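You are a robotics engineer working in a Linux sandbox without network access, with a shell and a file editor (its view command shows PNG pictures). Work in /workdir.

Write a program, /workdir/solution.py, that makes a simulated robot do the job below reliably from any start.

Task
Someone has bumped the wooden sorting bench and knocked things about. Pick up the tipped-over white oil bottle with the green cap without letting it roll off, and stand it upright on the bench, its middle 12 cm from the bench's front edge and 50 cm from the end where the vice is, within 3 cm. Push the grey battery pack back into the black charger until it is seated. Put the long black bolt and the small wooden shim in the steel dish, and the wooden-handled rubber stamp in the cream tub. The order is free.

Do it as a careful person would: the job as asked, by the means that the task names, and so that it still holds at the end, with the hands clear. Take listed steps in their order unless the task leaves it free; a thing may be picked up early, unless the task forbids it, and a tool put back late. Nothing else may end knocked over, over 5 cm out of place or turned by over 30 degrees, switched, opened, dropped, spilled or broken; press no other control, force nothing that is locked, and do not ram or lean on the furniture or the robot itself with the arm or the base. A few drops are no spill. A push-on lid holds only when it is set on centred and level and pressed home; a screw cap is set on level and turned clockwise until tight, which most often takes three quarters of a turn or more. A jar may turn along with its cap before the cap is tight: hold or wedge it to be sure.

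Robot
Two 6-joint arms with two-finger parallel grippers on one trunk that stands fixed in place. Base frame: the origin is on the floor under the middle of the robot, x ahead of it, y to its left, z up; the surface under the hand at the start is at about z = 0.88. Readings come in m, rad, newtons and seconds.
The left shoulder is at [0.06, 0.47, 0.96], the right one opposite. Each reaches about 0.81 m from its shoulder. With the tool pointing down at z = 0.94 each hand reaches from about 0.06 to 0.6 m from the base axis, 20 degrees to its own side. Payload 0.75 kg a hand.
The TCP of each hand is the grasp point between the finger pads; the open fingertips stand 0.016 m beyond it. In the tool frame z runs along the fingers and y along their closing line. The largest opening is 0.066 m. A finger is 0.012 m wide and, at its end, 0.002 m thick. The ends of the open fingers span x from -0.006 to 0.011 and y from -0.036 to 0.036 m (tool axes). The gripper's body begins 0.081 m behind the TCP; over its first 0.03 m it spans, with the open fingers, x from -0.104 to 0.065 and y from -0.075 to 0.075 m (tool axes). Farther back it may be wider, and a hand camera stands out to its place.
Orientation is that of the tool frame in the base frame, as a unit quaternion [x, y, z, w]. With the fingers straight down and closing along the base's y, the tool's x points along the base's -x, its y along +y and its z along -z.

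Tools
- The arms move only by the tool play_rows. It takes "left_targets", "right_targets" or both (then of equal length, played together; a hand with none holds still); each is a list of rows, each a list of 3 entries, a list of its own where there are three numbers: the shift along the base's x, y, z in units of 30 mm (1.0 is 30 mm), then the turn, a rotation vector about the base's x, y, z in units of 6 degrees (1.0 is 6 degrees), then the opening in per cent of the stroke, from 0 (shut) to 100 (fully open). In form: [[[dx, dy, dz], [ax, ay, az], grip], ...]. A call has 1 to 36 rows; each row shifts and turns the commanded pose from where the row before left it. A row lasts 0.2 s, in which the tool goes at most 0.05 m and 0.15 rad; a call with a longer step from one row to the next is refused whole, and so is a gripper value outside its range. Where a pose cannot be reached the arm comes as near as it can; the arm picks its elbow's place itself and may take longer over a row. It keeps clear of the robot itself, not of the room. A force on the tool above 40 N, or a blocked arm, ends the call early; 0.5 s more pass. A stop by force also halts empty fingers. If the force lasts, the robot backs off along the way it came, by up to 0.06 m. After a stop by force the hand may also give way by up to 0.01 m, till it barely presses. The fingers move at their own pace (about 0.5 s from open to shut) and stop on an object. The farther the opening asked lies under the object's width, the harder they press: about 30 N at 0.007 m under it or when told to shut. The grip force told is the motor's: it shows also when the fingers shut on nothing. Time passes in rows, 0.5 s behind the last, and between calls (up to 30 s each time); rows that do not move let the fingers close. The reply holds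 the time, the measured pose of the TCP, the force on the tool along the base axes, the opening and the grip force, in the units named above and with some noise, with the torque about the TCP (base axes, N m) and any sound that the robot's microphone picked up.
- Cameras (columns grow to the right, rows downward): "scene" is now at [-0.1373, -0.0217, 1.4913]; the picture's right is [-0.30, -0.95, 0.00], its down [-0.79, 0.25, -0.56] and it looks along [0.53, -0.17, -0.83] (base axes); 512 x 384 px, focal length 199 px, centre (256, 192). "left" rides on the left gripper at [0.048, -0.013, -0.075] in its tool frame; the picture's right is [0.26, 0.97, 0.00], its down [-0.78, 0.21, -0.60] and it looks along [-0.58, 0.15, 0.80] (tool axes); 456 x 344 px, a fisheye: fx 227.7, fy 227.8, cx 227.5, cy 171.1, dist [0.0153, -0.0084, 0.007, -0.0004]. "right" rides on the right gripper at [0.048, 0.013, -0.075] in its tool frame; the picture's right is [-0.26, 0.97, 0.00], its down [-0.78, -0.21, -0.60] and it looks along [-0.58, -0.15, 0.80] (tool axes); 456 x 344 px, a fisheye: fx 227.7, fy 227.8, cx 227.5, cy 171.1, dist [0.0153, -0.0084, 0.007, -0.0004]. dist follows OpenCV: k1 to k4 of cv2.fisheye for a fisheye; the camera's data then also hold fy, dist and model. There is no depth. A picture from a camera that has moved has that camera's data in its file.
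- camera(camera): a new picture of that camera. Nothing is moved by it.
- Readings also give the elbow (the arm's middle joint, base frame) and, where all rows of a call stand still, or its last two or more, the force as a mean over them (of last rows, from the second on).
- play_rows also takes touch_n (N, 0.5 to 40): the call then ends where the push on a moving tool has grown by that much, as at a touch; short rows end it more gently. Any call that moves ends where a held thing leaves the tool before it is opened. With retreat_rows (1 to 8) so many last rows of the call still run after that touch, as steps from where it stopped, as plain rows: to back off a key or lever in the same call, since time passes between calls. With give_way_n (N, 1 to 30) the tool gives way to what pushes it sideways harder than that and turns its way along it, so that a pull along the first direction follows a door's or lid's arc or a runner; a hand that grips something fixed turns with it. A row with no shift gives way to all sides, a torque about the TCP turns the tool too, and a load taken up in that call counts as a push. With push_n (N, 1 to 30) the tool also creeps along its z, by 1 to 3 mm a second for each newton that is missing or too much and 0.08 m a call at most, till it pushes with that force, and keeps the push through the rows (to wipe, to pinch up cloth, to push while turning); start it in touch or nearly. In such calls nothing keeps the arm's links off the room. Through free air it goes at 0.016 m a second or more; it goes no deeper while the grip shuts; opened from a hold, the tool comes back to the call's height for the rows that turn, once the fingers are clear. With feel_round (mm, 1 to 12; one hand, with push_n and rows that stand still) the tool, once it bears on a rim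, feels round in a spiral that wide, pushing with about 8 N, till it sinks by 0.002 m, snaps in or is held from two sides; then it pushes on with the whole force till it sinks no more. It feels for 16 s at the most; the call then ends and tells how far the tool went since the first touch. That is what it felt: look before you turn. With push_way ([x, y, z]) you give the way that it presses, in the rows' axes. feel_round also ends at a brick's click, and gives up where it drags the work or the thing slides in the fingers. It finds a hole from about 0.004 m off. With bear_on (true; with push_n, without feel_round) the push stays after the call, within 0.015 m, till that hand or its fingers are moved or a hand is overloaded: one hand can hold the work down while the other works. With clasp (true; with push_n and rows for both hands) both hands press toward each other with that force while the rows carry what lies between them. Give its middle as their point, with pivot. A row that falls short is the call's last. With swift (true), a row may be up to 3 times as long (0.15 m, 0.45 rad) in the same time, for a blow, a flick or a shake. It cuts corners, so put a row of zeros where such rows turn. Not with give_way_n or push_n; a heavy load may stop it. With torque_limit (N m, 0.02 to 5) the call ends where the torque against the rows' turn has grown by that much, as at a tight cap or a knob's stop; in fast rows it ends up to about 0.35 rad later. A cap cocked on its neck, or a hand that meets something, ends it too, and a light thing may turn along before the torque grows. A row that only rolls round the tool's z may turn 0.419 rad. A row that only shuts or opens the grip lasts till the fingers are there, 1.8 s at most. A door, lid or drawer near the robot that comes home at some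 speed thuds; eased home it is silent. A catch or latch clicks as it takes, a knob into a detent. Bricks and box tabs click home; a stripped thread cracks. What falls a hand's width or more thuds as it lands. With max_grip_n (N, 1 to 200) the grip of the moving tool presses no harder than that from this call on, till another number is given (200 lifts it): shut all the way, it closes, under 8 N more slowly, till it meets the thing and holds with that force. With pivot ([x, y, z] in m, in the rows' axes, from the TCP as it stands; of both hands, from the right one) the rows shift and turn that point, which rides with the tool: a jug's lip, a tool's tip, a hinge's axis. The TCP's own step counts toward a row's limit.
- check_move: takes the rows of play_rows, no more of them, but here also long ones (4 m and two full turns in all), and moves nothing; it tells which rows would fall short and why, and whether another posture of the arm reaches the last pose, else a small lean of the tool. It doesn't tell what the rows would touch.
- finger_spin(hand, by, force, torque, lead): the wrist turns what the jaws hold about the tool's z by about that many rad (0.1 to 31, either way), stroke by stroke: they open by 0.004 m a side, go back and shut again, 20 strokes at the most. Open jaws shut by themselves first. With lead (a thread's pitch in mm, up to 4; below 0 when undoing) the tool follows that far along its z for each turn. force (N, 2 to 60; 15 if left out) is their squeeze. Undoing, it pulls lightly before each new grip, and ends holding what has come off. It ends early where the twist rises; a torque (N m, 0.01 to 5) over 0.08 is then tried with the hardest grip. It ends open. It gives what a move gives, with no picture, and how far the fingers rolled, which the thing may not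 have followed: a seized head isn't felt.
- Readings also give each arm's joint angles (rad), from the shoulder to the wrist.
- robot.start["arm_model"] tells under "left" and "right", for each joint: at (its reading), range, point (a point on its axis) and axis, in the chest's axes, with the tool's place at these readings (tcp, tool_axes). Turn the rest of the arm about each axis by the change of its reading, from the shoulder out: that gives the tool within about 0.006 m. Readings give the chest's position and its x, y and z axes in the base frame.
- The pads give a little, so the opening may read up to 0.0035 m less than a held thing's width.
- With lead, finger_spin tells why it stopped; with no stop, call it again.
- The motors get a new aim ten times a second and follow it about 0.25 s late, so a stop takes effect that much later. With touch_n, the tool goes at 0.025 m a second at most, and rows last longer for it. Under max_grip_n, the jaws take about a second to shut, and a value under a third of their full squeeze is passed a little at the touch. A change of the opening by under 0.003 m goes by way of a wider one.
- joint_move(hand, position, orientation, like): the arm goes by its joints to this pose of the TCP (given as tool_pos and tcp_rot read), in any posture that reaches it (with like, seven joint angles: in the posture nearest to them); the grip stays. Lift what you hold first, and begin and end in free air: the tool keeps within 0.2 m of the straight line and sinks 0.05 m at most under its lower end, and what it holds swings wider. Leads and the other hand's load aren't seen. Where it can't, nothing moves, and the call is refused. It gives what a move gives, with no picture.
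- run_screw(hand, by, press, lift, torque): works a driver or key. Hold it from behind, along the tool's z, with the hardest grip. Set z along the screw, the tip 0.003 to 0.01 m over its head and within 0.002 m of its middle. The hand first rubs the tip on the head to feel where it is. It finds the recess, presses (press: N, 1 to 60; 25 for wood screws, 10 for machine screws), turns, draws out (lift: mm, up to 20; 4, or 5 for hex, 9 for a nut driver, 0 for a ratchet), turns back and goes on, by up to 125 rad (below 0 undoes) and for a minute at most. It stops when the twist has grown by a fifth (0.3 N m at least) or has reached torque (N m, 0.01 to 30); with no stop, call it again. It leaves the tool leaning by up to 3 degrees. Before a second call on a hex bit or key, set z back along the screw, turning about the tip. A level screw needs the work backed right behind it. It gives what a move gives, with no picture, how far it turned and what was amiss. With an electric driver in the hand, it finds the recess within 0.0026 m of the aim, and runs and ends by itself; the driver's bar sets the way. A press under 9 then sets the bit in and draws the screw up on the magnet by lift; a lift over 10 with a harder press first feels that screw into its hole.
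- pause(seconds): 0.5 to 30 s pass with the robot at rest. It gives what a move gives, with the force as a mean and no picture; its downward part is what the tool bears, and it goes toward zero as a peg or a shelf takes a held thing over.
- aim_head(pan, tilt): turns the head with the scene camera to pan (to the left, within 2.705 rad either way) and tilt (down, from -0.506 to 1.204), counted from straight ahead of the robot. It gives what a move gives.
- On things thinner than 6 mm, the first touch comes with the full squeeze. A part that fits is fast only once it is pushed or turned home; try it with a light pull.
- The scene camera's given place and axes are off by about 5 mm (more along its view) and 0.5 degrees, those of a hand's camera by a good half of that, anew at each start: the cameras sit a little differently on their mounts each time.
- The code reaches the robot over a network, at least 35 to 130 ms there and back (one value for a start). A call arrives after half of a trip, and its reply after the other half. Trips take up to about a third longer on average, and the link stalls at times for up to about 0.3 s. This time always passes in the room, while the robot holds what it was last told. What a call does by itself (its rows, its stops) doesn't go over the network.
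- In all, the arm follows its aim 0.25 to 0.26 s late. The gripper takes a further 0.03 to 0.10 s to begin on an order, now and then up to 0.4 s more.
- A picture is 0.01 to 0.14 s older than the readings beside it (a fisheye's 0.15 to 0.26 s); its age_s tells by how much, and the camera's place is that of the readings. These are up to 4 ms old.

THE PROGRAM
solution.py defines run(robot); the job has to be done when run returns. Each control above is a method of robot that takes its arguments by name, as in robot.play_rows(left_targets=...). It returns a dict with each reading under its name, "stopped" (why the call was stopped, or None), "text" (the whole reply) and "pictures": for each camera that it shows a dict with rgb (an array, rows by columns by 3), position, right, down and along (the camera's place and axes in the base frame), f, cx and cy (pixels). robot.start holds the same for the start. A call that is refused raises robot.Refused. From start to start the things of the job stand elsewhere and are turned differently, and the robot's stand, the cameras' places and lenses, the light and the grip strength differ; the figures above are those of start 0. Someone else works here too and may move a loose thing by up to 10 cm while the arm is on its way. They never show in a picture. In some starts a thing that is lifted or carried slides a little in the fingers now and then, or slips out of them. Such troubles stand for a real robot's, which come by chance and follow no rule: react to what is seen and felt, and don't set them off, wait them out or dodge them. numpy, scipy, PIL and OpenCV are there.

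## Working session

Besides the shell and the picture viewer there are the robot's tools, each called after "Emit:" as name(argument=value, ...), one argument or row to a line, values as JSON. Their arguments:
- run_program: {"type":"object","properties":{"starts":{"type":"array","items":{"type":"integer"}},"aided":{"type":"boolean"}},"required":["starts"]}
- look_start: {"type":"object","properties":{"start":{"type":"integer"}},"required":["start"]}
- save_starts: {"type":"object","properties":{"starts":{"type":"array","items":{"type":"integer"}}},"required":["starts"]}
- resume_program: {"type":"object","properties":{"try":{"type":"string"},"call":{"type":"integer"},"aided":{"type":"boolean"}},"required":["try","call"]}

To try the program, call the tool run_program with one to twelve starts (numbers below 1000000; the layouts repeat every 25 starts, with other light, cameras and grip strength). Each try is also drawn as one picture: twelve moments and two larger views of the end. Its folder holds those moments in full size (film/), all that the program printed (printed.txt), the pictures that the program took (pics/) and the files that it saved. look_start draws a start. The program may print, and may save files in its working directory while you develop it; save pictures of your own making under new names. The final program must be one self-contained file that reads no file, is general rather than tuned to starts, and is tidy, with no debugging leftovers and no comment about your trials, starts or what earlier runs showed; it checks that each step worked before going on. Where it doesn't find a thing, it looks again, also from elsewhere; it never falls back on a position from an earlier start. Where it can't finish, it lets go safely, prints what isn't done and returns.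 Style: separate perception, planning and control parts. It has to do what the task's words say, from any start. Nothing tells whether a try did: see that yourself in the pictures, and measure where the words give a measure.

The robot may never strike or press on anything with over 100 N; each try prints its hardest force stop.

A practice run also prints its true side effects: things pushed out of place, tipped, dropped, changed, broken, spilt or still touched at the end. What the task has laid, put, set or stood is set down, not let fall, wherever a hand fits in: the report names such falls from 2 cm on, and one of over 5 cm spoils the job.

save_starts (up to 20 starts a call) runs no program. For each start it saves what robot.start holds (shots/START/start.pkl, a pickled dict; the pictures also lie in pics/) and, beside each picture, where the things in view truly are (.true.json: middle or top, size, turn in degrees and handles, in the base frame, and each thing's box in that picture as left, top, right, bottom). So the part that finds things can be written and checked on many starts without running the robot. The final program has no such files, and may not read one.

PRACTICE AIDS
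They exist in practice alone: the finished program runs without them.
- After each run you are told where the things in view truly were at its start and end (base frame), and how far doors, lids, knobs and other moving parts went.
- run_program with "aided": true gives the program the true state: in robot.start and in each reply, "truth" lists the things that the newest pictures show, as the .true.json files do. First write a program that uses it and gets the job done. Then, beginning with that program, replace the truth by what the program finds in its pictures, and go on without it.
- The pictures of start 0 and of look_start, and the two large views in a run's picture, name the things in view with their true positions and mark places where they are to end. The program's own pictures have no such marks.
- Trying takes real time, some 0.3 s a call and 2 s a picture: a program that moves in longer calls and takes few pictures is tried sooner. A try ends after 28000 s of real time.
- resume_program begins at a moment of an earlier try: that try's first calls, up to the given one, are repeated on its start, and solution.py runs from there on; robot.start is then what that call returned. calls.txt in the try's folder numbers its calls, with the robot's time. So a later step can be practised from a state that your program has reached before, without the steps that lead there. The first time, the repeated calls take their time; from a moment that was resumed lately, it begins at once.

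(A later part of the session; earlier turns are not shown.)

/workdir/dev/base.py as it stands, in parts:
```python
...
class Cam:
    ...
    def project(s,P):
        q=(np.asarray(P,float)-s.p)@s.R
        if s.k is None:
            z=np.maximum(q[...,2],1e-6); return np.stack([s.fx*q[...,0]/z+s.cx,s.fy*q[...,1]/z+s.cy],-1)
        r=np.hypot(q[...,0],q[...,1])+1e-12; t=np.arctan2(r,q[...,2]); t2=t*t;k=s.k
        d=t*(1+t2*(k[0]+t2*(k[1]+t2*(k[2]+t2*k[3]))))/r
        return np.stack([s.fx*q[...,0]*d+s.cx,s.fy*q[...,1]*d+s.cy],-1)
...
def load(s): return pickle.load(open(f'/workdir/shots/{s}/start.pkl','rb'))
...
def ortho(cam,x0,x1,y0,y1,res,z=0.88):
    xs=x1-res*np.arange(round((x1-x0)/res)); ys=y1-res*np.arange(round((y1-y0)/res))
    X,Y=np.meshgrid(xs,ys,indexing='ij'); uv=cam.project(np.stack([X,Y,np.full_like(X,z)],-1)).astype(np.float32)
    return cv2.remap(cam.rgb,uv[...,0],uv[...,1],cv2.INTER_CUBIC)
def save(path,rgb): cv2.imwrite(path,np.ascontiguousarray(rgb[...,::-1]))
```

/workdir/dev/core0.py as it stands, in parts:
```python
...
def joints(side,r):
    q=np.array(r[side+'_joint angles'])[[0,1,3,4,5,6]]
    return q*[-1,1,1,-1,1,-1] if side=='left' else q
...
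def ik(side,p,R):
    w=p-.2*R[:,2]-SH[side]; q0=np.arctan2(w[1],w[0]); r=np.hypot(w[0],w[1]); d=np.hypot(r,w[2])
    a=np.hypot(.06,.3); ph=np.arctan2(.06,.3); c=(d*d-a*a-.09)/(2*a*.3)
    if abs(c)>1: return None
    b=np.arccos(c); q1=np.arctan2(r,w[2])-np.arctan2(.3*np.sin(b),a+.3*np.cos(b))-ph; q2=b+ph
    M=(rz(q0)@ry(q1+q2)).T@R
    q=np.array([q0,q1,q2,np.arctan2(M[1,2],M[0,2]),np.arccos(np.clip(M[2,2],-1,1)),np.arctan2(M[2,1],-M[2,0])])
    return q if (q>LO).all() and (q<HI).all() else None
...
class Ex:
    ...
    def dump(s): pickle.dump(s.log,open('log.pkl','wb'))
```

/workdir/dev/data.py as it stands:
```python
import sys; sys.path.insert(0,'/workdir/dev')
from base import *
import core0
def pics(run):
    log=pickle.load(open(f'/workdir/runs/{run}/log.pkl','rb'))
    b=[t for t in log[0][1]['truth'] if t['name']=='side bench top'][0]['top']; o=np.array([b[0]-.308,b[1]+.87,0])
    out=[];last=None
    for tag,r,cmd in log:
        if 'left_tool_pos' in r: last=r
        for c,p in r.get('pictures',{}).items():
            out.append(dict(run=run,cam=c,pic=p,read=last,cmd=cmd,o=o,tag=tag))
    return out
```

View /workdir/tmp/a.png

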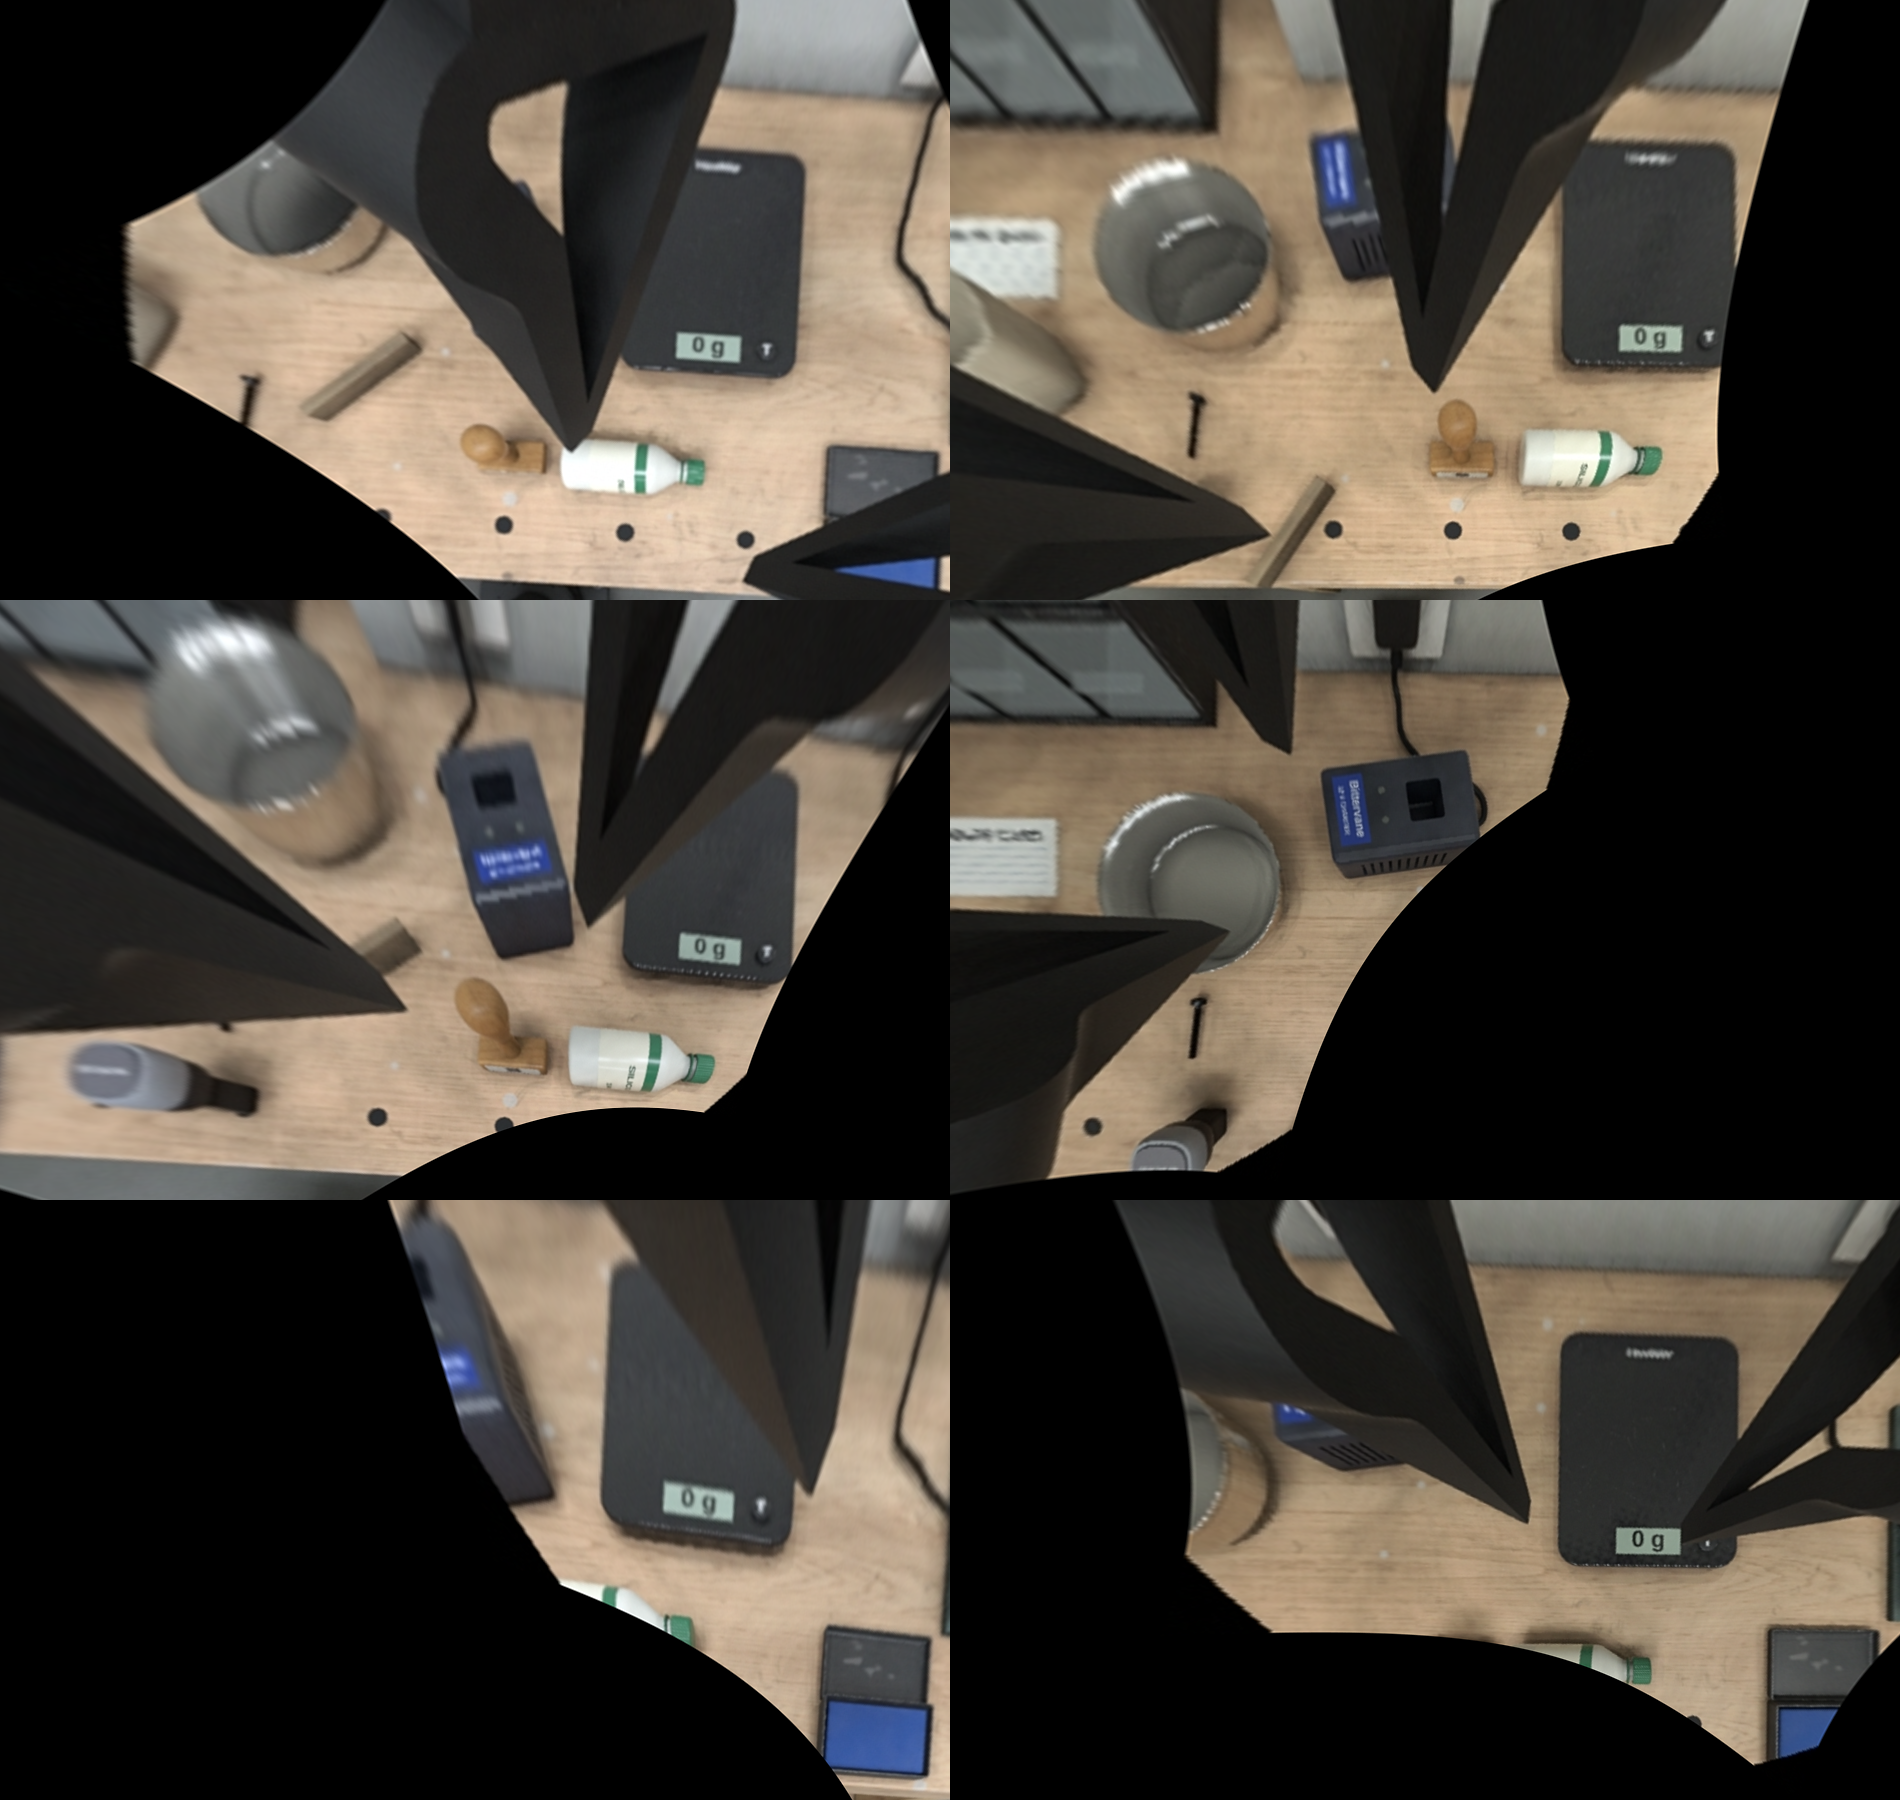

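```bash
cd /workdir; cat > dev/ba0.py <<'E'
import sys; sys.path.insert(0,'/workdir/dev')
from data import *
from scipy.optimize import least_squares
from scipy.sparse import lil_matrix
RES=.001; X1,Y1=.56,-.1; NX,NY=560,1150
gx=X1-RES*np.arange(NX); gy=Y1-RES*np.arange(NY); GX,GY=np.meshgrid(gx,gy,indexing='ij'); G=np.stack([GX,GY,np.full_like(GX,.88)],-1)
def wood(rgb):
    f=cv2.GaussianBlur(rgb.astype(np.float32),(0,0),1.0)+2
    a=np.log(f[...,0]/f[...,1]); b=np.log(f[...,1]/f[...,2]); L=f.mean(-1)
    c=(a>.1)&(b>.1)&(L>80)
    if c.sum()<500: return c&False
    ma,mb,mL=np.median(a[c]),np.median(b[c]),np.median(L[c])
    m=(np.hypot(a-ma,b-mb)<.10)&(L>.6*mL)
    m=m.astype(np.uint8)
    n,lab,st,_=cv2.connectedComponentsWithStats(1-m)
    small=st[:,4]<120; m[small[lab]&(L>.9*mL)]=1
    return cv2.erode(m,np.ones((7,7),np.uint8))>0
def flat(p):
    cam=p['C']; uv=cam.project(G).astype(np.float32)
    if 'L' not in p: p['L']=np.log(cam.rgb[...,1:].astype(np.float32).mean(-1)+5); p['W']=wood(cam.rgb).astype(np.float32)
    L=cv2.remap(p['L'],uv[...,0],uv[...,1],cv2.INTER_LINEAR); M=cv2.remap(p['W'],uv[...,0],uv[...,1],cv2.INTER_LINEAR)>.99
    d=np.linalg.norm(G-cam.p,axis=-1); M&=(d*d/(cam.p[2]-.88)/227<.0035)&(GX>.01)&(GX<.52)
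    M=M.astype(np.float32); bl=lambda s:cv2.GaussianBlur(L*M,(0,0),s)/(cv2.GaussianBlur(M,(0,0),s)+1e-4)
    H=np.clip(bl(1.0)-bl(5),-.06,.06)*M
    p['H']=H.astype(np.float16); p['M']=M>0
def match(a,b,rad,h=24):
    both=cv2.blur((a['M']&b['M']).astype(np.float32),(2*h,2*h)); out=[]
    if both.max()<.8: return out
    A=cv2.copyMakeBorder(a['H'].astype(np.float32),rad,rad,rad,rad,0); B=b['H'].astype(np.float32)
    for i in range(h,NX-h,h+8):
        for j in range(h,NY-h,h+8):
            if both[i,j]<.8: continue
            c=cv2.matchTemplate(A[i-h:i+h+2*rad,j-h:j+h+2*rad],B[i-h:i+h,j-h:j+h],cv2.TM_CCOEFF_NORMED)
            _,v,_,(x,y)=cv2.minMaxLoc(c)
            if v<.55 or min(x,y)<1 or max(x,y)>2*rad-1: continue
            dx=.5*(c[y,x+1]-c[y,x-1])/(2*v-c[y,x+1]-c[y,x-1]); dy=.5*(c[y+1,x]-c[y-1,x])/(2*v-c[y+1,x]-c[y-1,x])
            out.append((i-.5+y+dy-rad,j-.5+x+dx-rad,i-.5,j-.5))
    out=np.array(out)
    if len(out)<6: return []
    _,inl=cv2.estimateAffine2D(out[:,:2],out[:,2:],ransacReprojThreshold=3.5 if rad>10 else 1.5)
    if inl is None or inl.sum()<6 or inl.mean()<.4: return []
    return out[inl[:,0]>0]
def w(ij): return np.stack([X1-RES*ij[:,0],Y1-RES*ij[:,1],np.full(len(ij),.88)],-1)
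def holes(p,tol):
    cam=p['C']; im=ortho(cam,0.0,.12,-1.3,-.2,.001).astype(np.float32).mean(-1); out=[]
    if (im>80).sum()<1000: return out
    th=.6*np.median(im[im>80]); n,lab,st,c=cv2.connectedComponentsWithStats((im<th).astype(np.uint8))
    for k in range(1,n):
        if 170<st[k,4]<420 and max(st[k,2:4])<25 and st[k,4]>.7*st[k,2]*st[k,3]:
            q=np.array([.12-c[k,1]*.001,-.2-c[k,0]*.001,.88]); t=np.array([.06,-.3-.12*round((-q[1]-.3)/.12),.88])
            if np.linalg.norm(q-t)<tol and abs(t[1]+.42)>.01 and np.linalg.norm(q-cam.p)<.45: out.append((q,t))
    return out
def local(c,P): d=(P-c.p)@c.R; return d/np.linalg.norm(d,axis=-1,keepdims=True)
if __name__=='__main__':
    P=[p for r in ['003_start0','004_start1','004_start5','004_start7','004_start3'] for p in pics(r) if p['cam']!='scene' and p['tag']!='start']
    for p in P: p['C']=Cam(p['pic']); p['C'].p-=p['o']; p['p0']=p['C'].p.copy(); p['R0']=p['C'].R.copy()
    N=len(P); x=np.zeros((N,6))
    for it,rad in enumerate([30,16,6,4]):
        for p in P: flat(p)
        S=np.array([cv2.resize(p['M'].astype(np.float32),(NY//20,NX//20),interpolation=cv2.INTER_AREA).ravel() for p in P]); O=S@S.T; np.fill_diagonal(O,0)
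        pairs={(min(i,j),max(i,j)) for i in range(N) for j in np.random.default_rng(i+it).permutation(np.argsort(-O[i])[:30])[:7] if O[i,j]>15}
        I,J,A,B=[],[],[],[]
        for i,j in pairs:
            m=match(P[i],P[j],rad)
            if len(m):
                m=m[np.random.permutation(len(m))[:25]]
                I+=[i]*len(m);J+=[j]*len(m);A.append(local(P[i]['C'],w(m[:,:2])));B.append(local(P[j]['C'],w(m[:,2:])))
        I,J,A,B=np.array(I),np.array(J),np.vstack(A),np.vstack(B)
        Hs=[(i,local(p['C'],q),t) for i,p in enumerate(P) for q,t in holes(p,.04 if it==0 else .01)]
        K=np.array([h[0] for h in Hs]);HA=np.array([h[1] for h in Hs]);HT=np.array([h[2] for h in Hs])
        p0=np.array([p['p0'] for p in P]);R0=np.array([p['R0'] for p in P])
        def res(x):
            x=x.reshape(N,6); R=Rot.from_rotvec(x[:,3:]).as_matrix()@R0; p=p0+x[:,:3]
            def hit(i,a): d=np.einsum('nij,nj->ni',R[i],a); return (p[i]+d*((.88-p[i,2])/d[:,2])[:,None])[:,:2]
            return np.r_[((hit(I,A)-hit(J,B))/.0005).ravel(),((hit(K,HA)-HT[:,:2])/.0003).ravel(),(x/[.02,.02,.02,.15,.15,.15]).ravel()]
        sp=lil_matrix((2*len(I)+2*len(K)+6*N,6*N),dtype=int)
        for d in range(2):
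            for k in range(6):
                sp[2*np.arange(len(I))+d,6*I+k]=1; sp[2*np.arange(len(I))+d,6*J+k]=1; sp[2*len(I)+2*np.arange(len(K))+d,6*K+k]=1
        sp[2*len(I)+2*len(K)+np.arange(6*N),np.arange(6*N)]=1
        from scipy.optimize._numdiff import approx_derivative,group_columns
        import scipy.sparse as sps
        sp=sp.tocsr(); gr=group_columns(sp); xx=x.ravel().copy()
        for k in range(15):
            r=res(xx); Jm=approx_derivative(res,xx,method='2-point',sparsity=(sp,gr),abs_step=1e-6)
            c=max(2,30*.6**k); wt=1/(1+(r/c)**2); wt[-6*N:]=1
            JW=sps.diags(wt)@Jm; Hh=(Jm.T@JW).toarray(); xx-=np.linalg.solve(Hh,JW.T@r)
        x=xx.reshape(N,6); r=res(xx); sd=np.sqrt(np.diag(np.linalg.inv(Hh))).reshape(N,6)
        print(it,len(pairs),len(I),len(K),np.median(abs(r[:2*len(I)]))*.5,np.median(abs(r[2*len(I):-6*N]))*.3,flush=True)
        for i,p in enumerate(P): p['C'].p=p['p0']+x[i,:3]; p['C'].R=Rot.from_rotvec(x[i,3:]).as_matrix()@p['R0']; p['sd']=sd[i]; p['x']=x[i]
    for p in P: flat(p)
    Hm=sum(p['H'].astype(np.float32) for p in P if p['sd'][:3].max()<.002)/(sum(p['M']*1. for p in P if p['sd'][:3].max()<.002)+1e-3)
    np.save('tmp/map.npy',Hm); cv2.imwrite('tmp/a.png',np.clip(128+Hm*3000,0,255).astype(np.uint8))
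    for p in P:
        for k in 'HMLW': del p[k]
    pickle.dump(P,open('tmp/ba0.pkl','wb'))
E
time python3 dev/ba0.py
```

```text
Traceback (most recent call last):
  File "/workdir/dev/ba0.py", line 64, in <module>
    m=match(P[i],P[j],rad)
  File "/workdir/dev/ba0.py", line 40, in match
    _,inl=cv2.estimateAffine2D(out[:,:2],out[:,2:],ransacReprojThreshold=3.5 if rad>10 else 1.5)
          ~~~~~~~~~~~~~~~~~~~~^^^^^^^^^^^^^^^^^^^^^^^^^^^^^^^^^^^^^^^^^^^^^^^^^^^^^^^^^^^^^^^^^^
cv2.error: OpenCV(4.12.0) /io/opencv/modules/calib3d/src/ptsetreg.cpp:1022: error: (-215:Assertion failed) count >= 0 && to.checkVector(2) == count in function 'estimateAffine2D'


real	0m13.168s
user	0m12.045s
sys	0m2.166s
```

View /workdir/tmp/a.png

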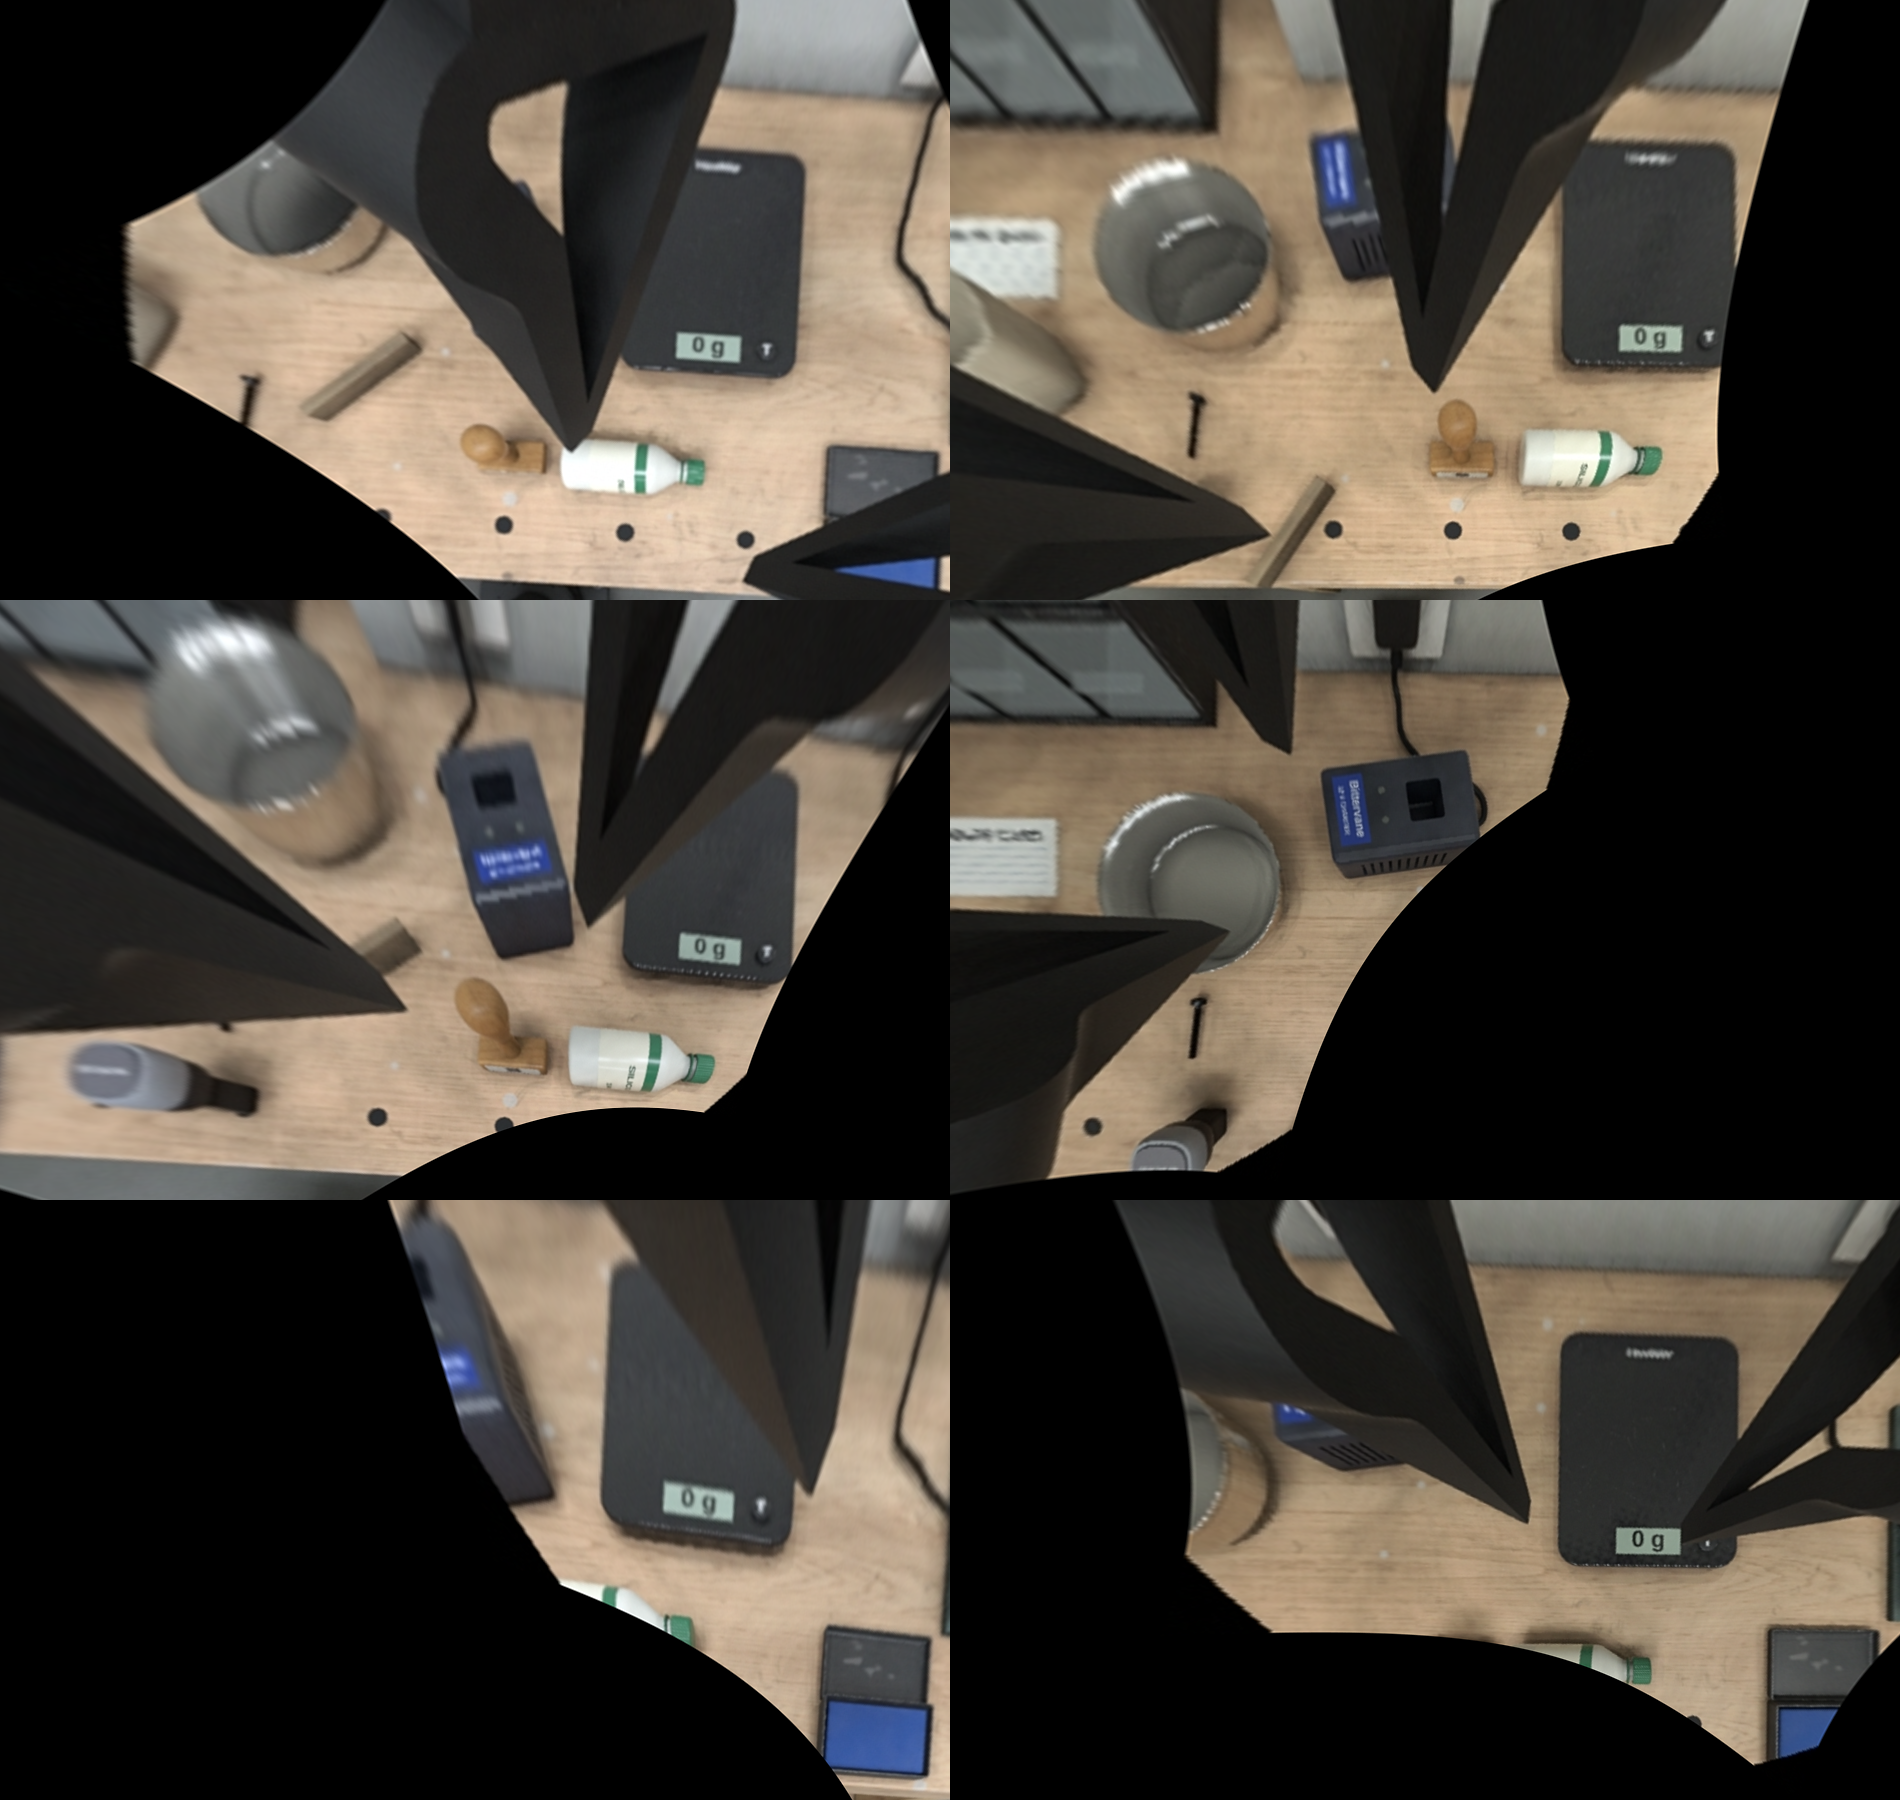

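```bash
cd /workdir; sed -i 's/cv2.estimateAffine2D(out\[:,:2\],out\[:,2:\]/cv2.estimateAffine2D(out[:,:2].copy(),out[:,2:].copy()/' dev/ba0.py; time python3 dev/ba0.py
```

```text
0 1245 15659 241 0.21606112358812934 0.1090177878240728
1 1249 23104 251 0.09906236491251386 0.08246371192406621
2 1245 22602 248 0.09367397398943322 0.08244155754101937
3 1241 22671 247 0.0930744791535626 0.08490762044660595
real	2m1.541s
user	1m59.883s
sys	0m6.211s
```

View /workdir/tmp/a.png

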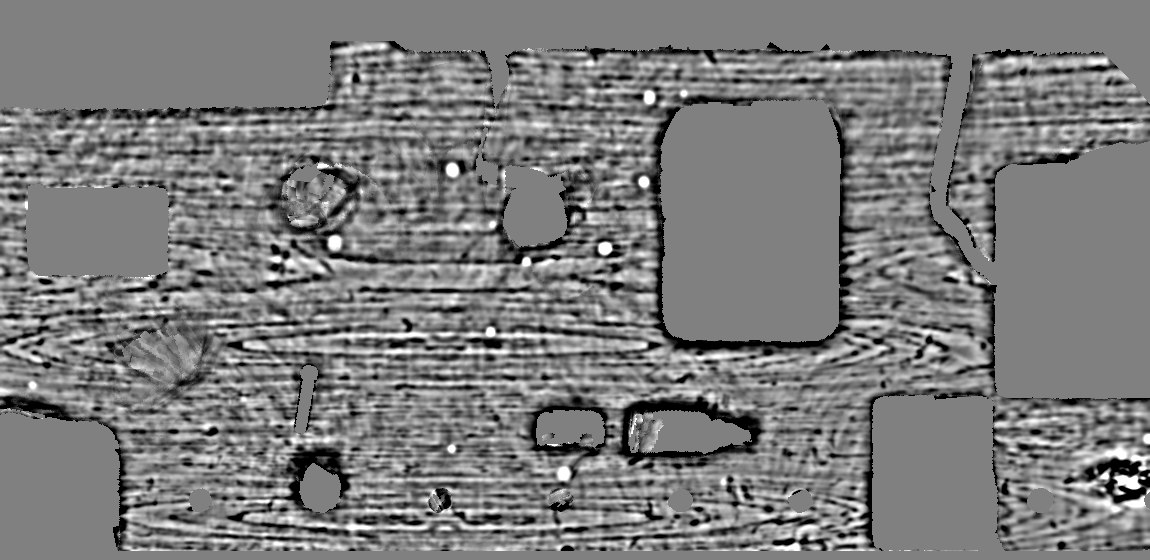

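```bash
cd /workdir; cat > dev/an1.py <<'E'
import sys; sys.path.insert(0,'/workdir/dev')
from data import *
from core0 import fk,ik,joints
np.set_printoptions(linewidth=200,suppress=True,precision=2)
P=pickle.load(open('tmp/ba0.pkl','rb'))
for p in P:
    h=p['cam']; r=p['read']; tp=np.array(r[h+'_tool_pos'])-p['o']; tR=Rot.from_quat(r[h+'_tcp_rot']).as_matrix()
    dR=p['C'].R@p['R0'].T; p['tp']=p['C'].p+dR@(tp-p['p0'])+p['o']; p['tR']=dR@tR; p['dp']=p['tp']-p['o']-tp
    p['q']=joints(h,r); p['qt']=ik(h,p['tp'],p['tR']); p['qc']=ik(h,*p['cmd'][h])
if __name__=='__main__':
  for p in P:
    if p['run']=='004_start1' and p['cam']=='right' and p['sd'][:3].max()<.002:
        print(p['q'],'dp',(p['dp']*1e3).round(1),'dq true',np.degrees(p['qt']-p['q']),'read-cmd',np.degrees(p['q']-p['qc']),(p['sd'][:3].max()*1e3).round(1))
  for run in sorted({p['run'] for p in P}):
    for h in ('left','right'):
        S=[p for p in P if p['run']==run and p['cam']==h and p['sd'][:3].max()<.002 and p['qt'] is not None]
        if not S: continue
        d=np.degrees([p['qt']-p['q'] for p in S]); dp=np.array([p['dp'] for p in S])*1e3
        print(run,h,len(S),d.mean(0),d.std(0),dp.mean(0),dp.std(0))
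E
python3 dev/an1.py
```

```text
[-0.09 -0.03  1.48  0.38  1.96  0.62] dp [10.6 -0.8 -1.2] dq true [ 0.75  1.99 -2.49 -1.18  0.3  -3.01] read-cmd [-0.21 -0.67  0.14  0.01 -0.17  0.34] 0.2
[ 0.34 -0.36  2.12  0.26  0.95 -0.3 ] dp [5.8 2.4 1.7] dq true [ 0.87  1.13 -1.54 -1.76  0.29 -2.5 ] read-cmd [-1.28  0.85 -0.5   1.83  1.26 -1.8 ] 0.2
[-0.22 -0.74  2.35 -0.1   0.93  0.26] dp [7.9 1.3 3. ] dq true [ 2.57  1.34 -1.03 -3.23 -0.31 -0.59] read-cmd [-1.74  0.04 -0.53  2.53  0.53 -3.55] 0.2
[ 0.31  0.22  1.28 -0.3   1.35  1.15] dp [8.8 0.8 3.5] dq true [ 0.4   1.83 -3.07 -1.42  1.22 -4.03] read-cmd [-0.49 -0.81  1.42  0.07 -1.22 -0.47] 0.3
[ 0.48  0.62  0.65 -0.07  1.98 -0.93] dp [4.  3.5 0.9] dq true [ 0.65  1.53 -3.08 -1.37  1.11 -3.44] read-cmd [-0.57  1.38 -2.49  0.84  2.13  0.  ] 0.2
[-0.14 -0.35  1.84 -0.04  1.64  0.85] dp [ 9.6 -1.7  1.2] dq true [ 1.01  1.65 -1.65 -1.52 -0.19 -3.05] read-cmd [-0.26  0.55 -0.35 -0.08  0.23 -0.9 ] 0.5
[ 0.5   0.35  1.04 -0.22  1.26  0.55] dp [6.7 2.6 2.1] dq true [ 0.46  1.55 -2.54 -1.55  0.73 -3.54] read-cmd [-0.31 -0.95  1.89  0.67 -0.98 -0.23] 1.3
[-0.07 -0.2   1.89  0.07  1.73  0.29] dp [10.1 -0.  -0.2] dq true [ 1.14  1.82 -1.93 -1.32  0.06 -2.75] read-cmd [-0.83  0.18 -0.06  0.47 -0.23 -1.06] 0.2
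[ 0.81  0.44  0.91 -0.21  1.67  1.07] dp [9.2 2.6 2.4] dq true [-0.03  2.52 -4.36 -1.44  1.89 -4.36] read-cmd [ 0.26 -0.92  1.38 -0.26 -0.34 -0.07] 0.2
[ 0.67 -0.04  1.75 -0.15  0.98  0.57] dp [7.4 3.3 2.9] dq true [ 0.34  1.1  -1.69 -1.72  0.46 -3.26] read-cmd [-0.14  0.96  0.22  0.47 -0.09 -0.58] 0.2
[ 0.68 -0.45  2.15 -0.43  0.93  0.96] dp [8.2 3.7 4.6] dq true [ 0.2   1.45 -1.7  -1.19  0.15 -3.79] read-cmd [-0.57 -0.15  0.61  0.47 -0.54 -1.02] 0.3
[ 0.69 -0.22  1.93 -0.27  1.1   0.47] dp [7.3 3.8 2.7] dq true [ 0.56  1.14 -1.43 -1.77  0.12 -3.21] read-cmd [-0.53 -1.1   1.11  0.73 -0.8  -0.53] 0.2
[ 0.84  0.45  0.88  0.38  1.79 -0.96] dp [3.6 0.3 1.6] dq true [ 0.1   0.51 -1.55 -1.13  0.71 -3.36] read-cmd [-0.52  0.44 -0.41  1.    0.89  0.54] 0.4
[ 0.45  0.52  0.81 -0.2   1.52  1.03] dp [9.  1.7 3.6] dq true [ 0.27  3.1  -5.92 -1.51  2.67 -4.29] read-cmd [ 0.29 -1.11  2.1  -0.09 -0.59 -0.37] 0.5
[-0.62 -0.12  1.73  0.17  1.78  0.51] dp [ 9.1 -2.7 -0.1] dq true [ 1.47  1.64 -1.93 -1.28  0.16 -2.46] read-cmd [-0.4   0.69 -0.28  0.25 -0.32  0.12] 0.8
[ 0.94  0.27  1.22 -0.48  1.44  1.16] dp [7.7 3.6 3.9] dq true [ 0.05  1.51 -2.56 -1.22  0.74 -4.44] read-cmd [ 0.15 -0.98  1.82 -0.08 -0.59  0.2 ] 0.3
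[-0.03  0.39  1.2  -0.07  1.22  0.64] dp [9.1 0.9 2.7] dq true [ 0.72  1.91 -3.46 -1.69  1.63 -3.12] read-cmd [-0.31 -0.5   1.11  0.4  -0.51 -0.61] 0.3
[ 0.31  0.51  0.97 -0.1   1.86 -0.43] dp [6.9 3.8 0.5] dq true [ 0.8   1.72 -2.99 -1.48  1.04 -3.28] read-cmd [-0.35 -0.32  0.86  1.   -0.25 -0.08] 0.2
[ 0.54  0.02  1.61 -0.13  1.66 -0.4 ] dp [6.9 4.2 1.2] dq true [ 0.83  1.38 -1.86 -1.43  0.42 -3.04] read-cmd [-0.69  1.61 -0.85  1.2   0.93 -0.56] 0.2
[ 0.65 -0.39  2.06 -0.08  1.19  0.81] dp [9.6 2.1 2.4] dq true [ 0.18  1.59 -1.75 -1.46  0.1  -3.68] read-cmd [-0.15  0.12  0.15 -0.03  0.2  -0.32] 0.3
[ 0.49  0.33  1.09 -0.18  1.55  0.75] dp [8.8 2.1 2.6] dq true [ 0.32  2.16 -3.68 -1.45  1.55 -3.89] read-cmd [ 0.13 -1.37  2.05  0.58 -1.22  0.01] 0.2
[0.64 0.59 0.85 0.2  1.87 0.4 ] dp [ 8.6  3.3 -0.6] dq true [ 0.28  2.92 -5.19 -1.45  2.25 -3.1 ] read-cmd [-0.28 -1.44  2.55  0.19 -1.56 -0.08] 0.1
[ 0.23 -0.32  1.96  0.11  1.54  0.52] dp [10.1  1.   1.1] dq true [ 0.73  1.92 -1.94 -1.52  0.11 -3.21] read-cmd [-0.28  0.27 -0.2   0.49  0.42 -0.56] 0.3
[-0.05  0.4   1.13  0.11  1.8  -0.23] dp [8.  4.1 0.7] dq true [ 1.22  1.54 -2.83 -1.37  0.81 -2.62] read-cmd [-0.44 -0.52  0.73  0.79 -0.04 -0.03] 0.2
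[ 0.73  0.31  1.25 -0.02  1.45  0.5 ] dp [8.1 3.6 1.7] dq true [ 0.3   1.81 -3.01 -1.51  1.18 -3.6 ] read-cmd [-0.14  1.71 -0.49  0.46  0.38 -0.2 ] 0.2
[0.94 0.31 1.05 0.1  2.   0.6 ] dp [ 8.9  4.6 -0.6] dq true [ 0.12  2.14 -3.26 -1.6   1.23 -3.91] read-cmd [ 0.3  -0.74  0.78  0.06 -0.8   0.6 ] 0.1
[-0.3  -0.04  1.66 -0.13  1.53  0.52] dp [10.4 -1.   1.6] dq true [ 1.25  1.82 -2.28 -1.59  0.56 -2.83] read-cmd [-0.14  0.82 -0.15  0.42  0.28 -0.45] 1.0
[ 0.87  0.38  1.1  -0.03  1.34  0.27] dp [6.3 3.5 2. ] dq true [ 0.24  1.38 -2.45 -1.49  0.84 -3.53] read-cmd [-0.35 -1.13  1.99  0.65 -0.61 -0.42] 0.2
003_start0 right 13 [-2.1   1.04 -1.05  3.28  0.81 -1.82] [0.67 0.74 0.72 0.51 0.83 0.47] [ 8.43 -3.93 -1.07] [3.3  3.72 3.75]
004_start1 left 14 [-0.22  1.52 -1.57  2.53 -0.14 -5.5 ] [0.21 0.24 0.5  0.23 0.4  0.21] [ 9.32 -2.3  -5.  ] [1.   1.57 2.26]
004_start1 right 28 [ 0.64  1.72 -2.61 -1.52  0.78 -3.28] [0.54 0.52 1.12 0.37 0.72 0.74] [8.1  2.02 1.71] [1.71 1.92 1.44]
004_start3 left 14 [ 0.37  0.21 -0.5  -0.25 -1.18  0.76] [0.11 0.23 0.34 0.21 0.21 0.21] [ 6.27 -1.62  1.29] [1.18 0.88 1.58]
004_start3 right 30 [-0.17  1.19 -0.54 -0.91 -1.18  3.11] [0.36 0.36 0.7  0.26 0.53 0.24] [ 8.91 -0.22 -5.76] [1.38 1.72 1.17]
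004_start5 left 14 [ 0.15  0.99 -1.87  1.18  0.64  3.03] [0.11 0.36 0.69 0.14 0.4  0.24] [ 6.9  -0.23  1.32] [0.92 0.39 1.54]
004_start5 right 30 [ 1.57  0.84 -0.97 -3.78 -0.46 -2.72] [0.27 0.3  0.42 0.31 0.29 0.39] [ 6.    2.16 -0.61] [1.98 2.1  3.25]
004_start7 left 13 [ 2.47  0.3  -0.77 -4.43  1.72  4.25] [0.12 0.52 0.93 0.25 0.41 0.32] [ 7.44  9.09 -2.03] [1.48 1.44 3.76]
004_start7 right 30 [-0.04  0.73 -1.56 -0.89  0.87 -0.3 ] [0.91 0.53 0.97 0.5  0.53 0.96] [ 5.61 -1.95  2.45] [1.85 2.8  1.38]
```

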